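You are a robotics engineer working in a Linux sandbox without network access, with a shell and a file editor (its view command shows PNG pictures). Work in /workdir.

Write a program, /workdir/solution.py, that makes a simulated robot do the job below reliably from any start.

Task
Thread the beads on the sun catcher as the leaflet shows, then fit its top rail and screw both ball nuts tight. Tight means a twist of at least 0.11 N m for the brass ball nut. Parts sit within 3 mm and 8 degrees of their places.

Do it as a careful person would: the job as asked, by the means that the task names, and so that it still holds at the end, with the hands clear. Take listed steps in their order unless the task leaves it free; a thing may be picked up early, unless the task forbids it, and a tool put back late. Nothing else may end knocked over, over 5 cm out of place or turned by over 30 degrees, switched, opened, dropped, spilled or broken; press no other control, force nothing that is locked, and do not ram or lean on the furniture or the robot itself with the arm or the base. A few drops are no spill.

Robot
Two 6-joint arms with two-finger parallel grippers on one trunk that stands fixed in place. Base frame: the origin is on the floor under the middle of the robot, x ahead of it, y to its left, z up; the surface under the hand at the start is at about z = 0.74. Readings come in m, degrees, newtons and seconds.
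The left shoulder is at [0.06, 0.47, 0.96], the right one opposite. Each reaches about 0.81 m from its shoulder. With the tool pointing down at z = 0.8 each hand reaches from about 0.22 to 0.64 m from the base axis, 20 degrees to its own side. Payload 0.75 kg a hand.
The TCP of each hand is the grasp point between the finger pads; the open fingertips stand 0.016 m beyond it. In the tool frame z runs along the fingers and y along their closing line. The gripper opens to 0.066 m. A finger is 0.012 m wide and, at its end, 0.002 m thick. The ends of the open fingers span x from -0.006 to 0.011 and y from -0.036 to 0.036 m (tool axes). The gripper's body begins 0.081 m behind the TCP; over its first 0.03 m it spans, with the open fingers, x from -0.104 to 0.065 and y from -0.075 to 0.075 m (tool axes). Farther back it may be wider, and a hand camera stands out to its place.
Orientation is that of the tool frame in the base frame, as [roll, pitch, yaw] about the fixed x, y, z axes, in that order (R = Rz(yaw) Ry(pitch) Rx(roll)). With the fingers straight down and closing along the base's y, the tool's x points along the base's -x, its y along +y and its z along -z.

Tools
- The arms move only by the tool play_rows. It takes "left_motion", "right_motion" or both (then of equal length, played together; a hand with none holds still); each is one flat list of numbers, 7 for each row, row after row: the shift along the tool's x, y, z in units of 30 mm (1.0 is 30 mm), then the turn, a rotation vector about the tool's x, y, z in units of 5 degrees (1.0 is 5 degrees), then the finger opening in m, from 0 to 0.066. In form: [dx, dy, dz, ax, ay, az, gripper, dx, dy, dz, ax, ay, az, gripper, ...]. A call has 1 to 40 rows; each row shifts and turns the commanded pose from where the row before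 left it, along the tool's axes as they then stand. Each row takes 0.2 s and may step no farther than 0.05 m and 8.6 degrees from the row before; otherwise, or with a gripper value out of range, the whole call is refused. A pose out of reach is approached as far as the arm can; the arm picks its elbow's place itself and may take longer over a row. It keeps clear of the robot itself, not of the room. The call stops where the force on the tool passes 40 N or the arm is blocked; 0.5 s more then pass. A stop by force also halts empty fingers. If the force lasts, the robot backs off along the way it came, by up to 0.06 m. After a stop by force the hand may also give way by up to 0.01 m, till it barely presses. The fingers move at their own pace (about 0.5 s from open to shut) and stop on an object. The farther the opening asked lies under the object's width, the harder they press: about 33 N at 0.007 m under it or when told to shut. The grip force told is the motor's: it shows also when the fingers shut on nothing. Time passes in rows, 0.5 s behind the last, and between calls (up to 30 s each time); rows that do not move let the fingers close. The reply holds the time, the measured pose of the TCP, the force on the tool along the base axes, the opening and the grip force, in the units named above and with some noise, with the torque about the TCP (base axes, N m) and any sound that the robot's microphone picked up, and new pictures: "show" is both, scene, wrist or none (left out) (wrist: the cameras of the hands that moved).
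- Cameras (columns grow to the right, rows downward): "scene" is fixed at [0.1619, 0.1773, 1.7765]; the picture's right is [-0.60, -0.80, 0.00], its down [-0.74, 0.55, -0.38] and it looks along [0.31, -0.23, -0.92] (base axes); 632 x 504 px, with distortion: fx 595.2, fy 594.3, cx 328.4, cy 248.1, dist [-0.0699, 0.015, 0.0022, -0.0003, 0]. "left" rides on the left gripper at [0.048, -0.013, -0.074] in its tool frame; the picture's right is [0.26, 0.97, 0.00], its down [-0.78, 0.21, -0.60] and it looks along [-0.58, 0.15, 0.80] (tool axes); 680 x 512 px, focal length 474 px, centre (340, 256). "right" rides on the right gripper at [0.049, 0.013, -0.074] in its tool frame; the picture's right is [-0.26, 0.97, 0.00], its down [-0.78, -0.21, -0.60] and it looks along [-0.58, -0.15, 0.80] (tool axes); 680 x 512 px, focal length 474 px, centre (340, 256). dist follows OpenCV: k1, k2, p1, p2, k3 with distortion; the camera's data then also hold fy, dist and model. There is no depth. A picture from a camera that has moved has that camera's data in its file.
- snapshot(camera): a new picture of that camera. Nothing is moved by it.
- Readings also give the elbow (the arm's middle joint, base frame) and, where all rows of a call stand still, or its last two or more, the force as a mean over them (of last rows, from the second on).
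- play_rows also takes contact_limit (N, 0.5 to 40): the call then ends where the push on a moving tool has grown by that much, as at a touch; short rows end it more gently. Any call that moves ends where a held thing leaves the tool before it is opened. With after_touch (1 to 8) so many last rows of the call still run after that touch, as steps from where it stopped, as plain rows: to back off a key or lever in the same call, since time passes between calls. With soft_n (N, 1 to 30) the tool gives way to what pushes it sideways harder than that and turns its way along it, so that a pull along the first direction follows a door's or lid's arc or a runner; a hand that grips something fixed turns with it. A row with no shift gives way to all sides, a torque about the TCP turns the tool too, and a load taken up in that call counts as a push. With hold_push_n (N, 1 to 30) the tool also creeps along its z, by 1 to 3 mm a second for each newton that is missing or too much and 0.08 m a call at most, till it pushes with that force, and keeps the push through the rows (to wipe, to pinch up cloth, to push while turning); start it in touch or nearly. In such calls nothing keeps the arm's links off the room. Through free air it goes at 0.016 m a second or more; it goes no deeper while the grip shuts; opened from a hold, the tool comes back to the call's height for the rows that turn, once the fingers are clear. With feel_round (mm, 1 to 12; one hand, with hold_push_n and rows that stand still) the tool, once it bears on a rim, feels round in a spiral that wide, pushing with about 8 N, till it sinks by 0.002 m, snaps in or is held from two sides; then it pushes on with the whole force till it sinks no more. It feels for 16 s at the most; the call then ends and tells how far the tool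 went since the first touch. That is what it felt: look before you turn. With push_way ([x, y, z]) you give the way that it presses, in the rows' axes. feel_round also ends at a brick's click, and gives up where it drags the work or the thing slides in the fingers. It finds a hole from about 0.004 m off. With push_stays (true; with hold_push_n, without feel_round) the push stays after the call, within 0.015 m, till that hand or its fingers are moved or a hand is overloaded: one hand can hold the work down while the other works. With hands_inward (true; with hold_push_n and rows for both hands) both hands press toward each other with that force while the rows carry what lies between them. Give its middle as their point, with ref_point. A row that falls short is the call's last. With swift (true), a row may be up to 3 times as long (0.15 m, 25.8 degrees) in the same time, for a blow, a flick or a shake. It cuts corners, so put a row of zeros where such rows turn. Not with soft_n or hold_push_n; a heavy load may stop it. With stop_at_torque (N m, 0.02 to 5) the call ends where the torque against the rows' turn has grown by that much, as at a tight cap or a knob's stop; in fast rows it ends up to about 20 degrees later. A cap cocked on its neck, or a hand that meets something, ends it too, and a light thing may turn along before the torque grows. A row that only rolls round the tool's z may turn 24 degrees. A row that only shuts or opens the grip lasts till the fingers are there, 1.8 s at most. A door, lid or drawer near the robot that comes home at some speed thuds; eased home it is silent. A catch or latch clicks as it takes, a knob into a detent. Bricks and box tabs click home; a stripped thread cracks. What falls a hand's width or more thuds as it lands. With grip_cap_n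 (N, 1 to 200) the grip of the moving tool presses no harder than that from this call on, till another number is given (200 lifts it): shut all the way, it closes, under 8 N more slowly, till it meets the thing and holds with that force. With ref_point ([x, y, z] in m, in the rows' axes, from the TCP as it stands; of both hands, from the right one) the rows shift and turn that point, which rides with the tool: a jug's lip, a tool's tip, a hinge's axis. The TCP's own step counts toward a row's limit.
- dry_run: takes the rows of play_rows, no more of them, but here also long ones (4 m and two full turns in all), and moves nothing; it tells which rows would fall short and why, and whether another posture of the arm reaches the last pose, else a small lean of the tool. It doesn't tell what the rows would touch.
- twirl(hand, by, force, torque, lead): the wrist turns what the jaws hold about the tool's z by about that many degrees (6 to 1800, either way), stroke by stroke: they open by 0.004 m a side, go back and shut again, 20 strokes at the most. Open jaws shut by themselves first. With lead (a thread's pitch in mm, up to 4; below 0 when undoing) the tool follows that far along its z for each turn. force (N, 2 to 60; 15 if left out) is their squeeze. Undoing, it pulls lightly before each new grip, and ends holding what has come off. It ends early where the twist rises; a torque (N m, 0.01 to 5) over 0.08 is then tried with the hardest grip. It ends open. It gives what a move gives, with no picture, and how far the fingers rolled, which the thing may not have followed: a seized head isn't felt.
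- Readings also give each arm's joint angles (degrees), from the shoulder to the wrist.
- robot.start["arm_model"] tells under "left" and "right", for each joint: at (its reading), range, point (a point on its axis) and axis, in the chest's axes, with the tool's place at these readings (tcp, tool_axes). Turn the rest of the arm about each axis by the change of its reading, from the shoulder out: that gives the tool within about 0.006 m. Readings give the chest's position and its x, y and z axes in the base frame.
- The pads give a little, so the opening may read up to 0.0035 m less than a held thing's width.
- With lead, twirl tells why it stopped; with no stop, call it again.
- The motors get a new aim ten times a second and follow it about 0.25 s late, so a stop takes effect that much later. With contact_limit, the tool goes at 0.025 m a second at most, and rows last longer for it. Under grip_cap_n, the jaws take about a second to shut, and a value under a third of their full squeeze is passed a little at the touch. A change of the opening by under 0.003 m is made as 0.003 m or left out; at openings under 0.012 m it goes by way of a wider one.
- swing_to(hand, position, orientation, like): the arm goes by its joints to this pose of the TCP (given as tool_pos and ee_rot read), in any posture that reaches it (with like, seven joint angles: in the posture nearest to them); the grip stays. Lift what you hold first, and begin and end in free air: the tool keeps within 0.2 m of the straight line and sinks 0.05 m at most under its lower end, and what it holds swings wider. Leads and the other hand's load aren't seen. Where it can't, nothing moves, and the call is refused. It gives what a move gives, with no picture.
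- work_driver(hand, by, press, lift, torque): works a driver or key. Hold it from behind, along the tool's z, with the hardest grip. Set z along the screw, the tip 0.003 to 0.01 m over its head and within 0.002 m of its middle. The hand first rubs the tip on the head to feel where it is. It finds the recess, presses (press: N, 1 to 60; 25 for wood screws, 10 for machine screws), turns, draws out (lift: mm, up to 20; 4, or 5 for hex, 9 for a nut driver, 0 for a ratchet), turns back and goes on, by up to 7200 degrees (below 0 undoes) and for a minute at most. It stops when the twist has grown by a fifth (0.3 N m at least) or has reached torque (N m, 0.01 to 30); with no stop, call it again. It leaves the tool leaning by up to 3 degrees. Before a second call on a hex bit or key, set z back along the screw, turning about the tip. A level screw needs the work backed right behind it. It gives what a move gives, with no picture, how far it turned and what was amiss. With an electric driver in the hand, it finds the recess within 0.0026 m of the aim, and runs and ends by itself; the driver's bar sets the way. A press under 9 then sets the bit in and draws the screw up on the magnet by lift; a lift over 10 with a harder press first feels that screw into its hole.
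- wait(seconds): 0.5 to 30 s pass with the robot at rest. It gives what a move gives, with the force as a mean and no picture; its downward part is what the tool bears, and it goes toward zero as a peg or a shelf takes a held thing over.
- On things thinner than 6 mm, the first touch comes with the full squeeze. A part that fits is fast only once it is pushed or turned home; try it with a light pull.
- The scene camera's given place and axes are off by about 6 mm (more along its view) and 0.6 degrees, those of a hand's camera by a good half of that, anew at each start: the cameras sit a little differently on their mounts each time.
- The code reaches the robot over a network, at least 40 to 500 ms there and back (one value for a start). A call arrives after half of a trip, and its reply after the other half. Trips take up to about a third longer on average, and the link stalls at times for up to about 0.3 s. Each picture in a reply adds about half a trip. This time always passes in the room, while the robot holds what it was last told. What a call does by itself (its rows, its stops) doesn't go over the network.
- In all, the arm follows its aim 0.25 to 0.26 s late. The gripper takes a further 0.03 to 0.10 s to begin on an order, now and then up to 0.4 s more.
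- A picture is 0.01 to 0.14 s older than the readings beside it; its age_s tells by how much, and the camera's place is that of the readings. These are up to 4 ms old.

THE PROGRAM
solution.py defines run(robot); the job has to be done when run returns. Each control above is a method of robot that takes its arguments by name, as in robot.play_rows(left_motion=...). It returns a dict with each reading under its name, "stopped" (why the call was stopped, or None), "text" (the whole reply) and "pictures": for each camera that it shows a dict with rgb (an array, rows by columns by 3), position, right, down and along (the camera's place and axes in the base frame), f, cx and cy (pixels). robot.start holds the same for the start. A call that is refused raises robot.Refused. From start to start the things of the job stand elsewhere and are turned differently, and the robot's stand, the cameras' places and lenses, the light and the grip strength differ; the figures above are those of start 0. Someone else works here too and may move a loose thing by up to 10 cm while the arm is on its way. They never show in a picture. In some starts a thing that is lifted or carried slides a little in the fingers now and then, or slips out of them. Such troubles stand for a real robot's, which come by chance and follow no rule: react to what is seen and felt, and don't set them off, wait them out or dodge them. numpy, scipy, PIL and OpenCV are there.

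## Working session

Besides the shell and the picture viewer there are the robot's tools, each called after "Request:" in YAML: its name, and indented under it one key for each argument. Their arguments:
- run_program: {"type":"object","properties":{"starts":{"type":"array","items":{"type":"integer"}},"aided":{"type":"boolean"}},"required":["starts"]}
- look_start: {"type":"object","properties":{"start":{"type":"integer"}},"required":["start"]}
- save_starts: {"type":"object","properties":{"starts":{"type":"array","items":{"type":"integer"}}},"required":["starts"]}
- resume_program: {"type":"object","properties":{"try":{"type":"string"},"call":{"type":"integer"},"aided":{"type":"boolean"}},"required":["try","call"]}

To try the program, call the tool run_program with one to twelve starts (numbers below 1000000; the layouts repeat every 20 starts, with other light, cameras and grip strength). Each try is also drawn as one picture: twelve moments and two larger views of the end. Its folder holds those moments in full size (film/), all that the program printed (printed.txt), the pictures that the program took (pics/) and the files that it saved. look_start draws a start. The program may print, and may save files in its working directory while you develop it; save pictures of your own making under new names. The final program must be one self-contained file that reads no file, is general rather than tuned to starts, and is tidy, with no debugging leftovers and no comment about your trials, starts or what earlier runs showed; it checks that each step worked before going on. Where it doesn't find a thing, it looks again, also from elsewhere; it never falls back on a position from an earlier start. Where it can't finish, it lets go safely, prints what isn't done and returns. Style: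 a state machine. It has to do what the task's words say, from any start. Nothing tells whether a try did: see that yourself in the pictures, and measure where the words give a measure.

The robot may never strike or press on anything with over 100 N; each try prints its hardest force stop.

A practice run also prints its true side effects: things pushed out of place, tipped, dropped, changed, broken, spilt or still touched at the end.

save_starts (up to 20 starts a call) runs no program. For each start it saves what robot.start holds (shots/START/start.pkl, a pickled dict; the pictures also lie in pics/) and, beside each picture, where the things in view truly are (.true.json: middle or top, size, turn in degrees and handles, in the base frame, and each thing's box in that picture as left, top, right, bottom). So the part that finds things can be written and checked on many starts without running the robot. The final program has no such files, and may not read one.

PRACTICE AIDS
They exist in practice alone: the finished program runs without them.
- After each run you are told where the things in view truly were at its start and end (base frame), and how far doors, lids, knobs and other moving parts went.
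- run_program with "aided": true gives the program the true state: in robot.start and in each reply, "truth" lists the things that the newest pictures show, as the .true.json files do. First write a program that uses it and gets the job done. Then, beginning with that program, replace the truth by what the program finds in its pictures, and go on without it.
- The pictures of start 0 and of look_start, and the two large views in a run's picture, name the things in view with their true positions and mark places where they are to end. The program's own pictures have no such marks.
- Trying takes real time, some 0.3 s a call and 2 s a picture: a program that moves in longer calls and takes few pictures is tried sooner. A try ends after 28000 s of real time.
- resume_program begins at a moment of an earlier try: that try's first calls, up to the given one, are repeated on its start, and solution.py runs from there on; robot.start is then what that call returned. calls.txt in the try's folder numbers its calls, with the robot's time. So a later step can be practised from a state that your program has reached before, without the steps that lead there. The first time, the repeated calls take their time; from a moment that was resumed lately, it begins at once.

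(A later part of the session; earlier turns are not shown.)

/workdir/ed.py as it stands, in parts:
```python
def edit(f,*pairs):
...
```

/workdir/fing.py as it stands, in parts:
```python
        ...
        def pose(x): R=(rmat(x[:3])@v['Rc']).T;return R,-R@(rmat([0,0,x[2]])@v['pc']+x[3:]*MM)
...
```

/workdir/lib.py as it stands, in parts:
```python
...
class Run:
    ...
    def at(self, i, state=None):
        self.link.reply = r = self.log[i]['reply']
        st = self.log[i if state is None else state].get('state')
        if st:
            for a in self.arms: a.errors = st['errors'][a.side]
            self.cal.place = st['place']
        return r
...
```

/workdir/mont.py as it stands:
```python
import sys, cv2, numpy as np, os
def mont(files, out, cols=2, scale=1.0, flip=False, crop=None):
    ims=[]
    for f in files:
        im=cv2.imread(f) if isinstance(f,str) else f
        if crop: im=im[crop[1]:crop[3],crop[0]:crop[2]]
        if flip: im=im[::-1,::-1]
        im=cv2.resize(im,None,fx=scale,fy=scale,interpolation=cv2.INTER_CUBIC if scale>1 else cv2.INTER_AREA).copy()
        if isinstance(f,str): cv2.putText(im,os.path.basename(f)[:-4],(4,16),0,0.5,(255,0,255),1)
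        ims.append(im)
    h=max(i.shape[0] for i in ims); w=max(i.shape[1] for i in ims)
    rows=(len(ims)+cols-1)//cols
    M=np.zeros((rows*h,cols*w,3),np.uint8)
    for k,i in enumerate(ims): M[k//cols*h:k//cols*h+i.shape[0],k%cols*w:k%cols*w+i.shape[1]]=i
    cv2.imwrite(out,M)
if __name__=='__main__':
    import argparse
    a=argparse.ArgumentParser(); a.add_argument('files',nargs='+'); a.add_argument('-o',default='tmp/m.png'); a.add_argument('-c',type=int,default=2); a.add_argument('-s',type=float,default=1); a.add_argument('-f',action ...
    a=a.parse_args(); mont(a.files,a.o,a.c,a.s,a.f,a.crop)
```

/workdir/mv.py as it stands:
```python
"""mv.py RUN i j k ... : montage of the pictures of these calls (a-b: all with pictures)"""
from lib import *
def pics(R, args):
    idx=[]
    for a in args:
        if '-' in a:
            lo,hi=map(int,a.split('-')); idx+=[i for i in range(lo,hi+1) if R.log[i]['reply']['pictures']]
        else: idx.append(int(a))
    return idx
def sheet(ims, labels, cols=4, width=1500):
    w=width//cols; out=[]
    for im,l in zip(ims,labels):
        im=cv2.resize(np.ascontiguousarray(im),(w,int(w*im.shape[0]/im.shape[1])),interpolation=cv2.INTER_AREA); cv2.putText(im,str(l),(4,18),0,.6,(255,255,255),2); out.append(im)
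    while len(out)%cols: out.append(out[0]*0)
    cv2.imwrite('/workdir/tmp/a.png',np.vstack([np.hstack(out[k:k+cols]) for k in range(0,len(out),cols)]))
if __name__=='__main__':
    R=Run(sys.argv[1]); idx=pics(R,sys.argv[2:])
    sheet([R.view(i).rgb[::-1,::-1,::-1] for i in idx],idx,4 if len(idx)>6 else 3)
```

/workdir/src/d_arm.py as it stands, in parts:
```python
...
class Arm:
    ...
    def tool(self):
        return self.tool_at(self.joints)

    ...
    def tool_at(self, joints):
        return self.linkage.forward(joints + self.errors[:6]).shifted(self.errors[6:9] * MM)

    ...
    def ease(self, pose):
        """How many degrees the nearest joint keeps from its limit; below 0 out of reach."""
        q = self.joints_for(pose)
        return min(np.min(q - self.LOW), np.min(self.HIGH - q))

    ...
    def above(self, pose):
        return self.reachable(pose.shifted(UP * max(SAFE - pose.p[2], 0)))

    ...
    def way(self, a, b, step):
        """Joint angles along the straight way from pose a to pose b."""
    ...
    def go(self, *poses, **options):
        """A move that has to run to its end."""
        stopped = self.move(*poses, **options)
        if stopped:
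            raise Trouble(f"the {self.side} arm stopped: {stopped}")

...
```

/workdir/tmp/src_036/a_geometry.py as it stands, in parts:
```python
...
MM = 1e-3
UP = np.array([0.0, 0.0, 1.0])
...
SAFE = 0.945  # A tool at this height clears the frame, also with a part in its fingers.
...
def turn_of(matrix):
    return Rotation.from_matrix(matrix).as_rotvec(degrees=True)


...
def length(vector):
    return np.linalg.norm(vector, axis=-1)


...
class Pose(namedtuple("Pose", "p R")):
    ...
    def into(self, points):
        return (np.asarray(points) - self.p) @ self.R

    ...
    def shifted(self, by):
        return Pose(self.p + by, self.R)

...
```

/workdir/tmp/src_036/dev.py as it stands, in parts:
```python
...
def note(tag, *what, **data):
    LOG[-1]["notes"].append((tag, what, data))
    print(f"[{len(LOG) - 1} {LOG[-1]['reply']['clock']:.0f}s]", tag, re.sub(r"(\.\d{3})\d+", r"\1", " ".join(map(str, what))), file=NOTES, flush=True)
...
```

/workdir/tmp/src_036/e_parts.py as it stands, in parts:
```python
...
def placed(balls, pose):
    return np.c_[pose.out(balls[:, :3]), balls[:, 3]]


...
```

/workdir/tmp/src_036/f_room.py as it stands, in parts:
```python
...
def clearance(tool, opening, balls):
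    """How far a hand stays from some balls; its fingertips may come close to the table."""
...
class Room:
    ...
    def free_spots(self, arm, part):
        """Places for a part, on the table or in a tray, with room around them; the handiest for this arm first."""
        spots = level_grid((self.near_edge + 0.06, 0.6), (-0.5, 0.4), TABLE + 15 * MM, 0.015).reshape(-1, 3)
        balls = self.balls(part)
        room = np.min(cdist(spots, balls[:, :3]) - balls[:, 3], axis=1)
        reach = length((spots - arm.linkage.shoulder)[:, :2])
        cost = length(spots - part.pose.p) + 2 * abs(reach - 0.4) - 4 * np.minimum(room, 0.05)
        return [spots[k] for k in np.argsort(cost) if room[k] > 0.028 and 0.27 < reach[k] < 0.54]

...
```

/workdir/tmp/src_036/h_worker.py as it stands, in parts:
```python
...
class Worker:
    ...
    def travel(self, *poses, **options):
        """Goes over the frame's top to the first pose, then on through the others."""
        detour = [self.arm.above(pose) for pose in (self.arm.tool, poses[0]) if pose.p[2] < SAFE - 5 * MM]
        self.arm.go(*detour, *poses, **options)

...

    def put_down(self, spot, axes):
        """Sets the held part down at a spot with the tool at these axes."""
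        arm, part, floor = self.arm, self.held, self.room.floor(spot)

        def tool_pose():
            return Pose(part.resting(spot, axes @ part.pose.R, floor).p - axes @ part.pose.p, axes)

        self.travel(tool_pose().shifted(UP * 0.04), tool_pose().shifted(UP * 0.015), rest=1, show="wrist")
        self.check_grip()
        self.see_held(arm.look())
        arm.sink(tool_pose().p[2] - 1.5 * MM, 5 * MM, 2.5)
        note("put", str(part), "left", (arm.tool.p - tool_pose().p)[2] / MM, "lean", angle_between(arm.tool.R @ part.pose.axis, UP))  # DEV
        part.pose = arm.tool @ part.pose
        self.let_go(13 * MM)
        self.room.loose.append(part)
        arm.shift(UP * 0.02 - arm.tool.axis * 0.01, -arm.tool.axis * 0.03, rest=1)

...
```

Request:
run_program:
  starts: [56,51,44,47,42,46]
  aided: true

```text
start 56: the program ran to its end; ended at 1133 s after 686 calls; force stops 0; side effects: none; picture: runs/039_start56/film.png
truly, at the start (base frame, m): sun catcher frame middle [0.484, -0.152, 0.812], turned -15.0 degrees; big blue round bead middle [0.5, 0.01, 0.75], turned -53.0 degrees; big green bicone bead middle [0.421, 0.101, 0.75], turned -114.0 degrees; big yellow round bead middle [0.47, -0.26, 0.75], turned 16.0 degrees; big red barrel bead middle [0.529, -0.338, 0.755], turned -4.0 degrees; big purple bicone bead middle [0.565, 0.16, 0.755], turned 64.0 degrees; big green bicone bead middle [0.41, -0.391, 0.755], turned 51.0 degrees; big yellow round bead middle [0.624, 0.276, 0.75], turned -177.0 degrees; big orange round bead middle [0.565, -0.259, 0.75], turned -156.0 degrees; big blue round bead middle [0.57, 0.091, 0.755], turned 133.0 degrees; big red barrel bead middle [0.478, -0.393, 0.755], turned 24.0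 degrees; big blue round bead middle [0.426, 0.003, 0.75], turned 26.0 degrees; big green bicone bead middle [0.412, 0.257, 0.75], turned -28.0 degrees; big yellow round bead middle [0.475, 0.107, 0.755], turned 8.0 degrees; big red barrel bead middle [0.577, 0.225, 0.755], turned 77.0 degrees; big purple bicone bead middle [0.442, -0.521, 0.755], turned 20.0 degrees
truly, at the end (base frame, m): sun catcher frame middle [0.333, -0.104, 0.812], turned -95.0 degrees; big blue round bead middle [0.5, 0.01, 0.75], turned -53.0 degrees; big green bicone bead middle [0.421, 0.101, 0.75], turned -114.0 degrees; big yellow round bead middle [0.47, -0.26, 0.75], turned 16.0 degrees; big red barrel bead middle [0.531, -0.338, 0.755], turned -4.0 degrees; big purple bicone bead middle [0.565, 0.16, 0.755], turned 64.0 degrees; big green bicone bead middle [0.411, -0.391, 0.755], turned 51.0 degrees; big yellow round bead middle [0.624, 0.276, 0.75], turned -177.0 degrees; big orange round bead middle [0.565, -0.259, 0.75], turned -156.0 degrees; big blue round bead middle [0.57, 0.091, 0.755], turned 133.0 degrees; big red barrel bead middle [0.48, -0.393, 0.755], turned 24.0 degrees; big blue round bead middle [0.426, 0.003, 0.75], turned 26.0 degrees; big green bicone bead middle [0.412, 0.257, 0.75], turned -28.0 degrees; big yellow round bead middle [0.475, 0.107, 0.755], turned 8.0 degrees; big red barrel bead middle [0.577, 0.225, 0.755], turned 77.0 degrees; big purple bicone bead middle [0.444, -0.521, 0.755], turned 20.0 degrees
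The nut at -88 mm took a twist of 0.19 N m.
The nut at 88 mm took a twist of 0.29 N m.
The sun catcher is assembled.
cpu 32 calls 687

start 51: the program ran to its end; ended at 1429 s after 806 calls; force stops 0; side effects: none; picture: runs/039_start51/film.png
truly, at the start (base frame, m): sun catcher frame middle [0.491, -0.043, 0.812], turned 2.0 degrees; big blue round bead middle [0.555, 0.195, 0.755], turned -92.0 degrees; big green bicone bead middle [0.5, 0.07, 0.75], turned 75.0 degrees; big yellow round bead middle [0.538, -0.334, 0.755], turned 80.0 degrees; big red barrel bead middle [0.48, -0.299, 0.755], turned -178.0 degrees; big purple bicone bead middle [0.544, 0.126, 0.755], turned 164.0 degrees; big green bicone bead middle [0.379, -0.293, 0.75], turned -112.0 degrees; big yellow round bead middle [0.628, 0.078, 0.75], turned -110.0 degrees; big orange round bead middle [0.531, -0.277, 0.755], turned 34.0 degrees; big blue round bead middle [0.513, 0.217, 0.755], turned -94.0 degrees; big red barrel bead middle [0.542, -0.208, 0.75], turned 178.0 degrees; big blue round bead middle [0.567, 0.074, 0.75], turned 164.0 degrees; big green bicone bead middle [0.352, 0.299, 0.75], turned -83.0 degrees; big yellow round bead middle [0.448, 0.045, 0.75], turned -95.0 degrees; big red barrel bead middle [0.454, 0.331, 0.75], turned -176.0 degrees; big purple bicone bead middle [0.454, -0.444, 0.755], turned 49.0 degrees
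truly, at the end (base frame, m): sun catcher frame middle [0.404, -0.087, 0.812], turned -44.0 degrees; big blue round bead middle [0.555, 0.195, 0.755], turned -92.0 degrees; big green bicone bead middle [0.5, 0.07, 0.75], turned 75.0 degrees; big yellow round bead middle [0.538, -0.334, 0.755], turned 80.0 degrees; big red barrel bead middle [0.479, -0.3, 0.755], turned 175.0 degrees; big purple bicone bead middle [0.544, 0.126, 0.755], turned 164.0 degrees; big green bicone bead middle [0.379, -0.293, 0.75], turned -112.0 degrees; big yellow round bead middle [0.628, 0.078, 0.75], turned -110.0 degrees; big orange round bead middle [0.531, -0.277, 0.755], turned 34.0 degrees; big blue round bead middle [0.513, 0.217, 0.755], turned -94.0 degrees; big red barrel bead middle [0.542, -0.208, 0.75], turned 178.0 degrees; big blue round bead middle [0.567, 0.074, 0.75], turned 164.0 degrees; big green bicone bead middle [0.352, 0.299, 0.75], turned -83.0 degrees; big yellow round bead middle [0.448, 0.045, 0.75], turned -95.0 degrees; big red barrel bead middle [0.454, 0.331, 0.75], turned -176.0 degrees; big purple bicone bead middle [0.454, -0.444, 0.755], turned 49.0 degrees
The nut at -88 mm took a twist of 0.17 N m.
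The nut at 88 mm took a twist of 0.16 N m.
The sun catcher is assembled.
cpu 32 calls 807

start 44: the program ran to its end; ended at 1063 s after 485 calls; force stops 0; side effects: none; picture: runs/039_start44/film.png
truly, at the start (base frame, m): sun catcher frame middle [0.44, 0.012, 0.812], turned -31.0 degrees; big blue round bead middle [0.524, 0.214, 0.755], turned 36.0 degrees; big green bicone bead middle [0.408, 0.21, 0.755], turned 85.0 degrees; big yellow round bead middle [0.436, -0.32, 0.755], turned 57.0 degrees; big red barrel bead middle [0.45, -0.12, 0.75], turned -161.0 degrees; big purple bicone bead middle [0.479, 0.159, 0.755], turned -33.0 degrees; big green bicone bead middle [0.441, -0.438, 0.75], turned 103.0 degrees; big yellow round bead middle [0.477, 0.32, 0.755], turned 175.0 degrees; big orange round bead middle [0.433, -0.236, 0.755], turned -41.0 degrees; big blue round bead middle [0.456, 0.216, 0.755], turned -77.0 degrees; big red barrel bead middle [0.393, -0.3, 0.755], turned 116.0 degrees; big blue round bead middle [0.502, 0.26, 0.755], turned -176.0 degrees; big green bicone bead middle [0.422, 0.277, 0.755], turned 155.0 degrees; big yellow round bead middle [0.36, 0.151, 0.75], turned -163.0 degrees; big red barrel bead middle [0.378, 0.381, 0.75], turned 21.0 degrees; big purple bicone bead middle [0.333, -0.316, 0.75], turned 155.0 degrees
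truly, at the end (base frame, m): sun catcher frame middle [0.289, -0.112, 0.812], turned -92.0 degrees; big blue round bead middle [0.524, 0.214, 0.755], turned 36.0 degrees; big green bicone bead middle [0.408, 0.21, 0.755], turned 85.0 degrees; big yellow round bead middle [0.436, -0.32, 0.755], turned 57.0 degrees; big red barrel bead middle [0.45, -0.12, 0.75], turned -161.0 degrees; big purple bicone bead middle [0.479, 0.159, 0.755], turned -33.0 degrees; big green bicone bead middle [0.386, -0.444, 0.75], turned 103.0 degrees; big yellow round bead middle [0.477, 0.32, 0.755], turned 175.0 degrees; big orange round bead middle [0.433, -0.236, 0.755], turned -41.0 degrees; big blue round bead middle [0.456, 0.216, 0.755], turned -77.0 degrees; big red barrel bead middle [0.393, -0.3, 0.755], turned 116.0 degrees; big blue round bead middle [0.502, 0.26, 0.755], turned -176.0 degrees; big green bicone bead middle [0.422, 0.277, 0.755], turned 155.0 degrees; big yellow round bead middle [0.36, 0.151, 0.75], turned -163.0 degrees; big red barrel bead middle [0.378, 0.381, 0.75], turned 21.0 degrees; big purple bicone bead middle [0.333, -0.316, 0.75], turned 155.0 degrees
The nut at -88 mm took a twist of 0.23 N m.
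The nut at 88 mm took a twist of 0.22 N m.
The sun catcher is assembled.
cpu 34 calls 486

start 47: the program ran to its end; ended at 1114 s after 596 calls; force stops 0; side effects: none; picture: runs/039_start47/film.png
truly, at the start (base frame, m): sun catcher frame middle [0.404, -0.077, 0.812], turned 155.0 degrees; big blue round bead middle [0.401, 0.201, 0.755], turned -89.0 degrees; big green bicone bead middle [0.367, 0.148, 0.755], turned -3.0 degrees; big yellow round bead middle [0.374, -0.375, 0.755], turned 107.0 degrees; big red barrel bead middle [0.329, -0.253, 0.755], turned -94.0 degrees; big purple bicone bead middle [0.452, 0.076, 0.75], turned -38.0 degrees; big green bicone bead middle [0.363, -0.455, 0.755], turned 86.0 degrees; big yellow round bead middle [0.455, 0.268, 0.755], turned -89.0 degrees; big orange round bead middle [0.414, -0.253, 0.755], turned -107.0 degrees; big blue round bead middle [0.357, 0.205, 0.755], turned -89.0 degrees; big red barrel bead middle [0.336, -0.206, 0.75], turned -13.0 degrees; big blue round bead middle [0.453, 0.2, 0.755], turned -89.0 degrees; big green bicone bead middle [0.351, 0.295, 0.755], turned 133.0 degrees; big yellow round bead middle [0.364, 0.07, 0.75], turned -93.0 degrees; big red barrel bead middle [0.405, 0.269, 0.755], turned -89.0 degrees; big purple bicone bead middle [0.418, -0.448, 0.755], turned -109.0 degrees
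truly, at the end (base frame, m): sun catcher frame middle [0.346, -0.076, 0.812], turned 146.0 degrees; big blue round bead middle [0.401, 0.201, 0.755], turned -89.0 degrees; big green bicone bead middle [0.367, 0.148, 0.755], turned -3.0 degrees; big yellow round bead middle [0.374, -0.375, 0.755], turned 107.0 degrees; big red barrel bead middle [0.329, -0.253, 0.755], turned -94.0 degrees; big purple bicone bead middle [0.452, 0.076, 0.75], turned -38.0 degrees; big green bicone bead middle [0.363, -0.455, 0.755], turned 86.0 degrees; big yellow round bead middle [0.455, 0.268, 0.755], turned -89.0 degrees; big orange round bead middle [0.414, -0.253, 0.755], turned -107.0 degrees; big blue round bead middle [0.357, 0.205, 0.755], turned -89.0 degrees; big red barrel bead middle [0.336, -0.206, 0.75], turned -13.0 degrees; big blue round bead middle [0.453, 0.2, 0.755], turned -89.0 degrees; big green bicone bead middle [0.351, 0.295, 0.755], turned 133.0 degrees; big yellow round bead middle [0.364, 0.07, 0.75], turned -93.0 degrees; big red barrel bead middle [0.405, 0.269, 0.755], turned -89.0 degrees; big purple bicone bead middle [0.418, -0.448, 0.755], turned -109.0 degrees
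Setback: the rail didn't come up.
Setback: the nut has turned in the fingers.
The nut at -88 mm took a twist of 0.21 N m.
The nut at 88 mm took a twist of 0.21 N m.
The sun catcher is assembled.
cpu 44 calls 597

start 42: the program ran to its end; ended at 1272 s after 598 calls; force stops 0; side effects: none; picture: runs/039_start42/film.png
truly, at the start (base frame, m): sun catcher frame middle [0.431, -0.149, 0.812], turned 59.0 degrees; big blue round bead middle [0.371, 0.149, 0.75], turned -91.0 degrees; big green bicone bead middle [0.325, 0.017, 0.75], turned 124.0 degrees; big yellow round bead middle [0.413, -0.315, 0.755], turned 115.0 degrees; big red barrel bead middle [0.483, -0.309, 0.755], turned -26.0 degrees; big purple bicone bead middle [0.492, 0.019, 0.75], turned -153.0 degrees; big green bicone bead middle [0.334, -0.324, 0.75], turned 102.0 degrees; big yellow round bead middle [0.499, 0.235, 0.755], turned 83.0 degrees; big orange round bead middle [0.395, -0.37, 0.755], turned 114.0 degrees; big blue round bead middle [0.421, 0.022, 0.75], turned 138.0 degrees; big red barrel bead middle [0.485, -0.405, 0.755], turned -69.0 degrees; big blue round bead middle [0.446, 0.159, 0.755], turned 140.0 degrees; big green bicone bead middle [0.404, 0.242, 0.755], turned -172.0 degrees; big yellow round bead middle [0.509, 0.15, 0.755], turned -136.0 degrees; big red barrel bead middle [0.467, 0.236, 0.755], turned -54.0 degrees; big purple bicone bead middle [0.337, -0.503, 0.751], turned 10.0 degrees
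truly, at the end (base frame, m): sun catcher frame middle [0.31, -0.119, 0.812], turned 86.0 degrees; big blue round bead middle [0.371, 0.149, 0.75], turned -91.0 degrees; big green bicone bead middle [0.325, 0.017, 0.75], turned 124.0 degrees; big yellow round bead middle [0.413, -0.315, 0.755], turned 115.0 degrees; big red barrel bead middle [0.483, -0.309, 0.755], turned -26.0 degrees; big purple bicone bead middle [0.492, 0.019, 0.75], turned -153.0 degrees; big green bicone bead middle [0.334, -0.324, 0.75], turned 102.0 degrees; big yellow round bead middle [0.499, 0.235, 0.755], turned 83.0 degrees; big orange round bead middle [0.395, -0.37, 0.755], turned 114.0 degrees; big blue round bead middle [0.421, 0.022, 0.75], turned 138.0 degrees; big red barrel bead middle [0.485, -0.405, 0.755], turned -69.0 degrees; big blue round bead middle [0.446, 0.159, 0.755], turned 140.0 degrees; big green bicone bead middle [0.404, 0.242, 0.755], turned -172.0 degrees; big yellow round bead middle [0.509, 0.15, 0.755], turned -136.0 degrees; big red barrel bead middle [0.467, 0.236, 0.755], turned -54.0 degrees; big purple bicone bead middle [0.337, -0.503, 0.751], turned 10.0 degrees
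The nut at 88 mm took a twist of 0.21 N m.
The nut at -88 mm took a twist of 0.22 N m.
The sun catcher is assembled.
cpu 29 calls 599

start 46: the program ran to its end; ended at 1122 s after 511 calls; force stops 0; side effects: sc nut0 on the floor; picture: runs/039_start46/film.png
truly, at the start (base frame, m): sun catcher frame middle [0.456, -0.01, 0.812], turned 16.0 degrees; big blue round bead middle [0.458, 0.253, 0.755], turned 122.0 degrees; big green bicone bead middle [0.543, 0.119, 0.75], turned -158.0 degrees; big yellow round bead middle [0.463, -0.21, 0.755], turned 21.0 degrees; big red barrel bead middle [0.515, -0.281, 0.755], turned -161.0 degrees; big purple bicone bead middle [0.421, 0.183, 0.75], turned 67.0 degrees; big green bicone bead middle [0.55, -0.358, 0.755], turned 129.0 degrees; big yellow round bead middle [0.575, 0.215, 0.755], turned -63.0 degrees; big orange round bead middle [0.421, -0.162, 0.75], turned 4.0 degrees; big blue round bead middle [0.474, 0.185, 0.755], turned -163.0 degrees; big red barrel bead middle [0.431, -0.289, 0.755], turned -79.0 degrees; big blue round bead middle [0.479, 0.122, 0.75], turned -35.0 degrees; big green bicone bead middle [0.434, 0.381, 0.75], turned 66.0 degrees; big yellow round bead middle [0.53, 0.205, 0.755], turned -124.0 degrees; big red barrel bead middle [0.552, 0.381, 0.75], turned -141.0 degrees; big purple bicone bead middle [0.396, -0.438, 0.75], turned 86.0 degrees
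truly, at the end (base frame, m): sun catcher frame middle [0.409, -0.055, 0.812], turned -35.0 degrees; big blue round bead middle [0.458, 0.253, 0.755], turned 122.0 degrees; big green bicone bead middle [0.543, 0.119, 0.75], turned -158.0 degrees; big yellow round bead middle [0.463, -0.21, 0.755], turned 21.0 degrees; big red barrel bead middle [0.515, -0.281, 0.755], turned -161.0 degrees; big purple bicone bead middle [0.421, 0.183, 0.75], turned 67.0 degrees; big green bicone bead middle [0.55, -0.358, 0.755], turned 129.0 degrees; big yellow round bead middle [0.575, 0.215, 0.755], turned -63.0 degrees; big orange round bead middle [0.421, -0.162, 0.75], turned 4.0 degrees; big blue round bead middle [0.474, 0.185, 0.755], turned -163.0 degrees; big red barrel bead middle [0.431, -0.289, 0.755], turned -79.0 degrees; big blue round bead middle [0.479, 0.122, 0.75], turned -35.0 degrees; big green bicone bead middle [0.434, 0.381, 0.75], turned 66.0 degrees; big yellow round bead middle [0.53, 0.205, 0.755], turned -124.0 degrees; big red barrel bead middle [0.552, 0.381, 0.75], turned -141.0 degrees; big purple bicone bead middle [0.396, -0.438, 0.75], turned 86.0 degrees
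Setback: the right arm stopped: stopped in row 10 (right hand): the held thing left the tool; the commanded pose is now the measured one.
Setback: no nut part is to be seen.
Setback: no nut part is to be seen.
Setback: no nut part is to be seen.
Setback: no nut part is to be seen.
Setback: no nut part is to be seen.
Setback: no nut part is to be seen.
Setback: no nut part is to be seen.
Setback: no nut part is to be seen.
Setback: no nut part is to be seen.
Not done: nut at 88 mm, twist at -88 mm, twist at 88 mm
cpu 71 calls 512
```

```bash
cd /workdir && for s in 56 51 44 47 42; do echo "== $s"; grep -h "tight \|pressed" runs/039_start$s/notes.txt | grep -v state| cut -c1-250 ; done; grep -n -B14 -A3 "TROUBLE the right arm stopped" runs/039_start46/notes.txt | cut -c1-220
```

```text
== 56
[394 705s] not tight 0.173 DRAGGED 4.5 press 0 4.85 0.06 [ 0.13  0.12  0.21  0.19  0.11  0.04  0.03  0.04 -0.01  0.06  0.06  0.09  0.12  0.11  0.16 -0.02  0.09  0.15  0.15  0.05  0.05  0.12] 32.8 [16.1 16.1 16.1 16.1 16.1 16.1 15.7 15.7 15.7 15.4 15.
[423 744s] pressed [ 0.  0. -8.] 10.7 891.166
[448 770s] not tight 0.078  2.8 press 5 9.5 0.06 [-0.14  0.03 -0.01  0.02  0.05  0.07  0.02  0.02  0.05  0.05  0.    0.02  0.05  0.07  0.08  0.03  0.07  0.05  0.1   0.06  0.09  0.03  0.12  0.05] 32.8 [15.7 15.4 15.4 15.4 15.4 15.4 15.4 15.4 15.4 15.4
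[471 801s] pressed [ 0.  0. -6.] 11.9 891.635
[496 827s] not tight 0.128  0.5 press 5 8.15 0.06 [-0.1  -0.11 -0.17 -0.14  0.07  0.07  0.07  0.07  0.06  0.14  0.11  0.1   0.1   0.1   0.15  0.11  0.1   0.11  0.11  0.1   0.12  0.12  0.15  0.11] 32.6 [16.1 16.1 15.7 15.7 15.4 15.4 15.4 15.4 15.4 15.
[510 844s] pressed [ 0.  0. -4.] 9.8 890.785
[535 870s] tight 0.188  0.2 press 5 8.45 0.06 [-0.04  0.03 -0.1  -0.    0.05  0.09  0.05  0.12  0.11  0.15  0.18  0.14  0.11  0.15  0.14  0.14  0.12  0.12  0.17  0.12  0.15  0.15  0.17  0.25] 33.6 [16.1 16.1 15.7 15.4 15.4 15.4 15.4 15.4 15.7 15.7 15
[631 1064s] pressed [ 0.  0. -4.] 14.6 890.561
[656 1090s] not tight 0.111  -1.0 press 5 10.5 0.07 [-0.03 -0.03 -0.01 -0.04  0.    0.02  0.03  0.07  0.05  0.08  0.08  0.03  0.07  0.08  0.11  0.11  0.1   0.14  0.03  0.1   0.08  0.11  0.1   0.14] 33.0 [15.7 15.7 15.7 15.7 15.7 15.7 15.7 15.7 15.7 1
[671 1110s] pressed [ 0.  0. -2.] 7.3 891.783
[679 1119s] tight 0.295  0.0 press 5 5.7 0.07 [-0.14 -0.06 -0.05  0.05  0.14  0.23  0.36] 33.1 [16.1 15.7 15.7 15.7 15.7 15.7 15.7]
== 51
[356 727s] not tight 0.136  0.8 press 0 0.25 0.05 [0.13 0.15 0.13 0.13 0.07 0.04 0.04 0.02 0.03 0.03 0.06 0.03 0.06 0.03 0.07 0.06 0.03 0.07 0.05 0.05 0.08 0.06 0.02 0.05] 20.1 [16.3 16.3 16.5 16.6 16.6 16.6 16.6 16.6 16.6 16.6 16.6 16.6 16.6 16.6 16
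[394 779s] not tight 0.086  0.2 press 0 0.8 0.05 [ 0.11  0.06  0.04  0.06  0.07  0.07  0.09  0.07  0.09  0.08  0.05  0.11  0.05  0.06  0.03 -0.02  0.04 -0.02  0.02  0.09  0.07  0.07  0.07  0.12] 20.0 [16.5 16.5 16.5 16.5 16.5 16.5 16.6 16.6 16.6 16.8
[431 828s] not tight 0.146  1.0 press 0 2.95 0.05 [0.01 0.04 0.03 0.   0.06 0.1  0.1  0.11 0.09 0.13 0.09 0.01 0.12 0.09 0.19 0.11 0.09 0.17 0.14 0.13 0.11 0.12 0.12 0.1 ] 20.4 [16.3 16.3 16.1 15.9 15.8 15.8 15.8 15.8 15.8 15.8 15.8 15.8 15.8 15.8 15
[478 894s] not tight 0.136  1.0 press 0 2.2 0.05 [ 0.06  0.13  0.12  0.15  0.11  0.1   0.15  0.15  0.11  0.11  0.1   0.09  0.06  0.07  0.06  0.1   0.04  0.08  0.02  0.03  0.02 -0.07  0.06  0.06] 20.6 [15.8 15.8 15.9 15.9 15.9 16.1 16.1 16.2 16.3 16.3
[518 949s] not tight 0.133  1.8 press 0 3.8 0.05 [ 0.02  0.05 -0.01  0.02  0.02  0.08  0.08  0.14  0.11  0.14  0.08  0.14  0.12  0.11  0.14  0.12  0.14  0.1   0.09  0.08  0.07  0.02  0.1   0.02] 20.0 [16.6 16.3 16.3 16.1 15.9 15.8 15.8 15.8 15.9 16.1
[547 988s] tight 0.17  -0.5 press 0 4.35 0.05 [ 0.13  0.06  0.07  0.05  0.   -0.02  0.02  0.04  0.02  0.03  0.13  0.11  0.18  0.15  0.18  0.12] 20.8 [16.8 16.8 16.6 16.6 16.5 16.3 16.2 16.1 15.9 15.8 15.8 15.8 15.9 16.1 16.2 16.3]
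[651 1213s] pressed [ 0.  0. -6.] 9.2 892.287
[676 1245s] not tight 0.085  -0.2 press 5 5.65 0.05 [-0.    0.03  0.1   0.11  0.06  0.07  0.07  0.07  0.04  0.01  0.07  0.07  0.01 -0.03 -0.02 -0.04 -0.07 -0.03  0.03  0.03  0.03  0.03  0.06  0.06] 20.1 [16.1 16.1 16.1 16.2 16.3 16.5 16.6 16.6 16.6 1
[697 1276s] pressed [ 0.  0. -4.] 7.5 892.461
[722 1308s] not tight 0.141  -0.5 press 5 3.75 0.05 [-0.09 -0.06 -0.05 -0.09  0.    0.07  0.11  0.14  0.13  0.15  0.1   0.12  0.14  0.11  0.1  -0.03 -0.    0.   -0.   -0.    0.03  0.1   0.07  0.  ] 19.9 [16.5 16.3 16.2 16.1 15.8 15.8 15.8 15.8 15.9 1
[749 1346s] pressed [ 0.  0. -8.] 11.1 891.465
[774 1378s] not tight 0.091  -0.2 press 5 9.149 0.05 [-0.06 -0.   -0.07 -0.08  0.03 -0.    0.03  0.03  0.03  0.07  0.06  0.06  0.07  0.1   0.03  0.06  0.1   0.1   0.07  0.12  0.08  0.04  0.11  0.1 ] 20.6 [16.6 16.5 16.3 15.9 15.8 15.8 15.8 15.8 15.8 
[791 1403s] pressed [ 0.  0. -6.] 9.5 892.621
[799 1413s] tight 0.158  -0.2 press 5 4.7 0.05 [-0.09  0.    0.07  0.13  0.19  0.17  0.1 ] 19.9 [16.1 15.9 15.8 15.8 15.9 16.1 16.3]
== 44
[333 749s] tight 0.229  0.5 press 0 1.5 0.06 [ 0.1   0.14  0.15  0.19  0.12  0.14  0.09  0.1   0.13 -0.01  0.07  0.03  0.04 -0.02 -0.09 -0.07  0.04  0.13  0.14  0.21  0.25  0.23] 28.0 [16.2 16.2 16.2 16.2 16.5 16.5 16.5 16.5 16.5 16.5 16.5 16.5 16.2 
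[431 975s] pressed [ 0.  0. -4.] 12.8 890.688
[456 1012s] not tight 0.150  0.0 press 5 14.1 0.055 [0.   0.03 0.06 0.03 0.07 0.06 0.04 0.01 0.06 0.03 0.02 0.07 0.06 0.16 0.16 0.1  0.04 0.13 0.12 0.16 0.11 0.14 0.12 0.19] 27.9 [15.7 15.7 15.7 15.7 15.7 15.7 15.7 15.7 15.7 15.7 15.7 15.7 15.7 15.7 
[471 1036s] pressed [ 0.  0. -4.] 13.9 892.374
[478 1046s] tight 0.216  0.5 press 5 9.15 0.055 [-0.05  0.02  0.13  0.22  0.26  0.17] 28.1 [15.7 15.7 15.7 15.7 15.7 15.9]
== 47
[407 797s] not tight 0.123  1.5 press 0 0.5 0.06 [ 0.06  0.06  0.07  0.1   0.08  0.07  0.13  0.1   0.14  0.12 -0.04  0.    0.03  0.02  0.04  0.12  0.09  0.07  0.09  0.12  0.    0.04  0.13  0.1 ] 23.9 [16.2 16.2 16.2 16.2 16.5 16.5 16.5 16.5 16.5 16.5
[447 846s] tight 0.206  0.5 press 0 0.300 0.06 [ 0.02  0.01  0.08  0.12  0.07  0.06  0.06  0.09  0.12  0.04  0.1   0.07  0.06  0.07  0.   -0.03  0.01 -0.02  0.04 -0.11  0.08  0.12  0.26  0.24] 24.2 [16.2 16.2 16.2 16.2 16.2 16.2 16.5 16.5 16.5 16.5 1
[569 1079s] pressed [ 0.  0. -4.] 7.4 893.005
[589 1100s] tight 0.211  0.0 press 5 1.9 0.05 [ 0.04  0.03 -0.    0.03  0.   -0.03 -0.02 -0.05 -0.02 -0.07  0.03  0.08  0.13  0.13  0.13  0.03  0.24  0.19  0.21] 24.5 [16.8 16.8 16.8 16.8 16.5 16.5 16.5 16.2 16.  15.7 15.7 15.7 15.7 15.7 15.7 15.7 15
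== 42
[331 757s] tight 0.21  -0.5 press 0 2.75 0.07 [ 0.    0.08  0.05  0.05  0.02  0.   -0.11 -0.05 -0.03  0.01  0.04  0.16  0.09  0.21  0.17  0.25] 33.0 [16.6 16.6 16.6 16.4 16.4 16.4 16.2 16.  15.8 15.6 15.6 15.6 15.6 15.6 15.6 15.6]
[425 988s] pressed [ 0.  0. -4.] 11.9 890.353
[450 1028s] not tight 0.108  0.0 press 5 11.100 0.06 [ 0.03 -0.    0.03 -0.06 -0.03 -0.07  0.05 -0.03  0.03  0.03  0.05  0.05  0.09  0.02  0.08  0.03  0.05  0.12  0.08  0.1   0.09  0.08  0.09  0.17] 32.7 [16.4 16.4 16.4 16.4 16.  15.8 15.6 15.6 15.6 
[463 1048s] pressed [ 0.  0. -4.] 8.3 892.248
[488 1088s] not tight 0.175  -0.5 press 5 8.4 0.06 [-0.11 -0.07 -0.03 -0.01  0.08  0.1   0.15  0.2   0.17  0.17  0.19  0.11  0.05  0.09  0.06 -0.06 -0.    0.03  0.09  0.06  0.1   0.09  0.08  0.08] 33.1 [16.  15.8 15.6 15.6 15.6 15.6 15.6 15.6 15.6 15
[505 1117s] pressed [ 0.  0. -4.] 12.2 890.517
[530 1156s] not tight 0.141  -0.2 press 5 10.0 0.06 [ 0.05  0.05  0.03  0.    0.02 -0.12 -0.06  0.05  0.02  0.03  0.08  0.11  0.07  0.12  0.1   0.07  0.15  0.12  0.15  0.15  0.12  0.11  0.11  0.17] 33.5 [16.6 16.4 16.4 16.4 16.4 16.  15.8 15.6 15.6 1
[546 1183s] pressed [ 0.  0. -4.] 11.2 891.046
[571 1223s] not tight 0.141  -0.5 press 5 11.2 0.06 [-0.03  0.03  0.11  0.12  0.2   0.11  0.03  0.03  0.11  0.03  0.07  0.08  0.12  0.11  0.1   0.12  0.07  0.14  0.15  0.05  0.15  0.11  0.14  0.18] 32.8 [15.6 15.6 15.6 15.6 15.6 15.8 15.8 15.8 15.8 1
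[583 1243s] pressed [ 0.  0. -4.] 11.3 891.952
[591 1255s] tight 0.221  0.5 press 5 9.1 0.06 [-0.11 -0.06 -0.03  0.14  0.26  0.21  0.2 ] 33.3 [16.  15.6 15.6 15.6 15.6 15.6 16. ]
125-[226 425s] held nut 25.6 [-0.01 -0.12  0.01 -0.22  0.02 -0.28] [2.08 0.02 9.33] [20. 20.  0.  0.] [59 32  0  0] 39 0
126-[227 430s] held nut 26.0 [ 0.18 -0.25 -0.06 -0.08  0.   -0.07] [2.   0.03 9.26] [18. 19.  0.  0.] [61 31  0  0] 39 4
127-[231 434s] put nut left 0.586 lean 88.345
128-[233 438s] state fetch 233
129-[234 444s] track nut [ 362.63 -218.25  749.13] 85 [29. 32.  0.  0.] [41 41  0  0]
130-[234 444s] mounting 13.959 [(39.755, 0, 0.032), (120.284, 0, 0.032)]
131-[234 444s] state regrasp 234
132-[234 444s] regrasp ((2.558, 40, 0.032), array([ 0.36, -0.21,  0.75]), -0.009, 31.999)
133-[235 450s] track nut [ 362.94 -217.42  748.96] 87 [35. 21.  0.  0.] [48 31  0  0]
134-[240 458s] hover 4 [ 1.33 -0.11  0.91]
135-[241 459s] track nut [ 362.81 -217.56  749.02] 86 [47. 28.  0.  0.] [71 42  0  0]
136-[244 462s] grasp nut (2.558, 40, 0.032) at [2.22 3.07 9.52] left -1.230
137-[246 465s] held nut 17.3 [ 2.37 -0.88  2.41  0.4  -0.05  0.22] [ 2.61 -0.05  9.75] [24. 14.  0.  0.] [62 24  0  0] 39 12
138-[247 468s] stopped stopped in row 10 (right hand): the held thing left the tool; the commanded pose is now the measured one
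139:[247 468s] TROUBLE the right arm stopped: stopped in row 10 (right hand): the held thing left the tool; the commanded pose is now the measured one
140-[247 468s] state recover 247
141-[254 483s] state survey 254
142-[267 510s] surveyed 15 []
```

```bash
cd /workdir && python - <<'E'
from lib import *
R=Run('039_start46')
for i in range(243,256):
    r=R.at(i); e=R.log[i]
    print(i,r['clock'],e['control'],e['stack'][-4:],R.arms[1].tool.p,r['right_opening'],[(t['centre']) for t in r.get('truth',[]) if 'nut' in t['name']], [l for l in r['text'].split('\n') if 'sound' in l or 'heard' in l or 'thud' in l])
E
grep -h "left the tool\|isn't in the fingers\|didn't come up" runs/0[23]*/printed.txt | sort | uniq -c; for f in runs/02[5-9]*/printed.txt runs/03[0-6]*/printed.txt; do n=$(grep -c "left the tool\|isn't in the fingers\|didn't come up" $f); [ $n -gt 0 ] && echo -n "$f:$n "; done; rm -f tmp/a.png; python mv.py 039_start46 241 246 248-262
```

```text
243 461.0 play_rows ['reach_round', 'sink', 'shift', 'play'] [ 0.36 -0.22  0.76] 0.0319 [] []
244 462.0 play_rows ['reach_round', 'sink', 'shift', 'play'] [ 0.36 -0.22  0.76] 0.0319 [] []
245 463.7 play_rows ['regrasp', 'take', 'set_grip', 'play'] [ 0.36 -0.22  0.76] 0.0173 [] []
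246 465.1 play_rows ['regrasp', 'take', 'shift', 'play'] [ 0.36 -0.22  0.79] 0.0173 [] []
247 468.0 play_rows ['travel', 'go', 'move', 'play'] [ 0.36 -0.22  0.94] 0.0 [] ['heard: thud']
248 469.6 play_rows ['free_hand', 'let_go', 'set_grip', 'play'] [ 0.36 -0.22  0.94] 0.03 [] ['heard: thud, thud']
249 471.0 play_rows ['recover', 'free_hand', 'shift', 'play'] [ 0.36 -0.22  0.97] 0.03 [] []
250 473.6 play_rows ['travel', 'go', 'move', 'play'] [ 0.33 -0.41  1.01] 0.03 [] []
251 474.3 swing_to ['run', 'work', 'recover', 'swing_to'] [ 0.33 -0.41  1.01] 0.03 [] []
252 476.7 play_rows ['travel', 'go', 'move', 'play'] [ 0.33 -0.18  1.02] 0.066 [] []
253 479.3 play_rows ['travel', 'go', 'move', 'play'] [ 0.42 -0.15  0.94] 0.066 [] []
254 483.1 play_rows ['travel', 'go', 'move', 'play'] [ 0.33 -0.09  0.94] 0.066 [] []
255 487.0 play_rows ['travel', 'go', 'move', 'play'] [ 0.27 -0.48  0.99] 0.066 [] []
      1 Setback: the green bead isn't in the fingers.
      1 Setback: the left arm stopped: stopped in row 4 (left hand): the held thing left the tool; the commanded pose is now the measured one.
      1 Setback: the left arm stopped: stopped in row 5 (left hand): the held thing left the tool; the commanded pose is now the measured one.
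      1 Setback: the left arm stopped: stopped in row 7 (left hand): the held thing left the tool; the commanded pose is now the measured one.
      4 Setback: the nut didn't come up.
      2 Setback: the rail didn't come up.
      4 Setback: the rail isn't in the fingers.
      1 Setback: the right arm stopped: stopped in row 10 (right hand): the held thing left the tool; the commanded pose is now the measured one.
      3 Setback: the right arm stopped: stopped in row 12 (right hand): the held thing left the tool; the commanded pose is now the measured one.
      1 Setback: the right arm stopped: stopped in row 16 (right hand): the held thing left the tool; the commanded pose is now the measured one.
      1 Setback: the right arm stopped: stopped in row 33 (right hand): the held thing left the tool; the commanded pose is now the measured one.
      1 Setback: the right arm stopped: stopped in row 4 (right hand): the held thing left the tool; the commanded pose is now the measured one.
      3 Setback: the right arm stopped: stopped in row 5 (right hand): the held thing left the tool; the commanded pose is now the measured one.
      3 Setback: the right arm stopped: stopped in row 6 (right hand): the held thing left the tool; the commanded pose is now the measured one.
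      1 Setback: the right arm stopped: stopped in row 7 (right hand): the held thing left the tool; the commanded pose is now the measured one.
runs/025_start2/printed.txt:1 runs/025_start6/printed.txt:2 runs/026_start10/printed.txt:3 runs/026_start13/printed.txt:1 runs/027_start17/printed.txt:1 runs/027_start19/printed.txt:3 runs/032_start24/printed.txt:1 runs/032_start26/printed.txt:1 runs/032_start28/printed.txt:1 runs/033_start42/printed.txt:2 runs/033_start46/printed.txt:6 
```

View /workdir/tmp/a.png

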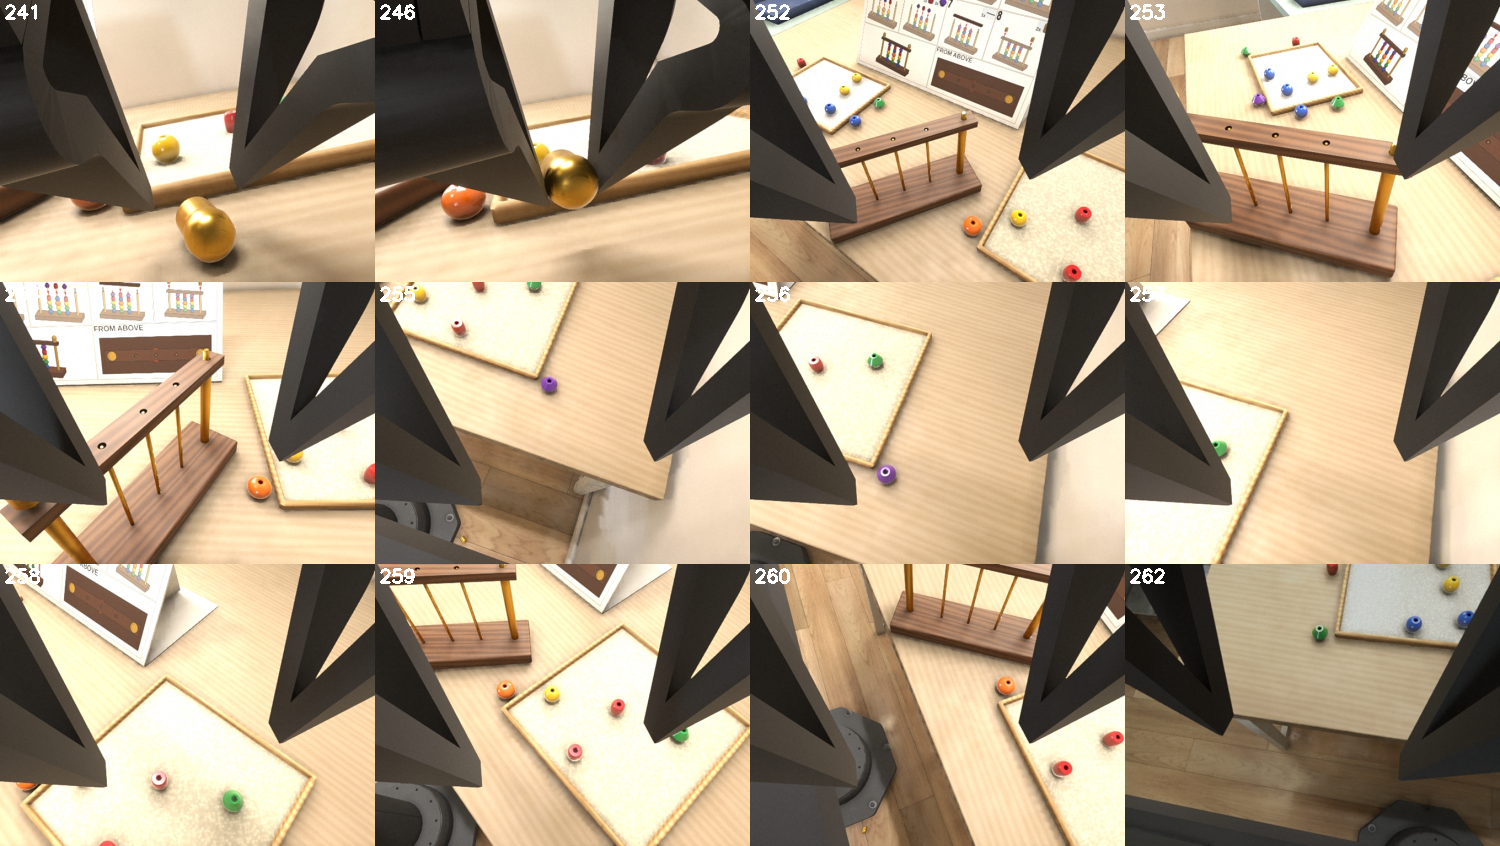

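```bash
cd /workdir
cat > tmp/e.py <<'E'
import sys; sys.path.insert(0,'/workdir')
from ed import edit
edit('h_worker.py', ('''    def put_down(self, spot, axes):''', '''    def low_way(self, goal):
        """The ends of a level way to above a goal, no higher than the hand and the held part need to pass."""
        arm, part, balls = self.arm, self.held, self.room.balls()

        def passes(tool):
            held = placed(part.balls, tool @ part.pose)
            gap = np.min(cdist(held[:, :3], balls[:, :3]) - held[:, 3:] - balls[:, 3])
            return arm.ease(tool) > 2 and min(gap, clearance(tool, arm.opening, balls)) > 15 * MM

        for z in np.arange(max(arm.tool.p[2], goal.p[2]) + 0.01, SAFE, 0.025):
            ends = [pose.shifted(UP * (z - pose.p[2])) for pose in (arm.aim, goal)]
            if all(passes(arm.tool_at(joints)) for joints in arm.way(*ends, 0.01)):
                note("low way", round(z, 3), length(ends[0].p - ends[1].p), length(turn_of(ends[0].R @ ends[1].R.T)))  # DEV
                return ends
        note("high way")  # DEV
        return [arm.above(arm.tool), arm.above(goal)]

    def put_down(self, spot, axes):'''),
('''        self.travel(tool_pose().shifted(UP * 0.04), tool_pose().shifted(UP * 0.015), rest=1, show="wrist")
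''', '''        over = tool_pose().shifted(UP * 0.04)
        arm.go(*self.low_way(over), over, tool_pose().shifted(UP * 0.015), rest=1, show="wrist")
'''))
edit('f_room.py', ('''        """Places for a part, on the table or in a tray, with room around them; the handiest for this arm first."""''',
'''        """Places for a part with room around them; first those that are handy for this arm and in a tray."""'''),
('''        cost = length(spots - part.pose.p) + 2 * abs(reach - 0.4) - 4 * np.minimum(room, 0.05)
''', '''        in_tray = np.any([np.all(2 * abs(tray.into(spots)[:, :2]) < size, axis=1) for tray, size in self.trays], axis=0)
        cost = length(spots - part.pose.p) + 2 * abs(reach - 0.4) - 4 * np.minimum(room, 0.05) - 0.12 * in_tray
'''))
E
python tmp/e.py && python build.py dev && grep -h "regrasp ((" runs/032*/notes.txt | wc -l
```

```text
2409 lines
0
```

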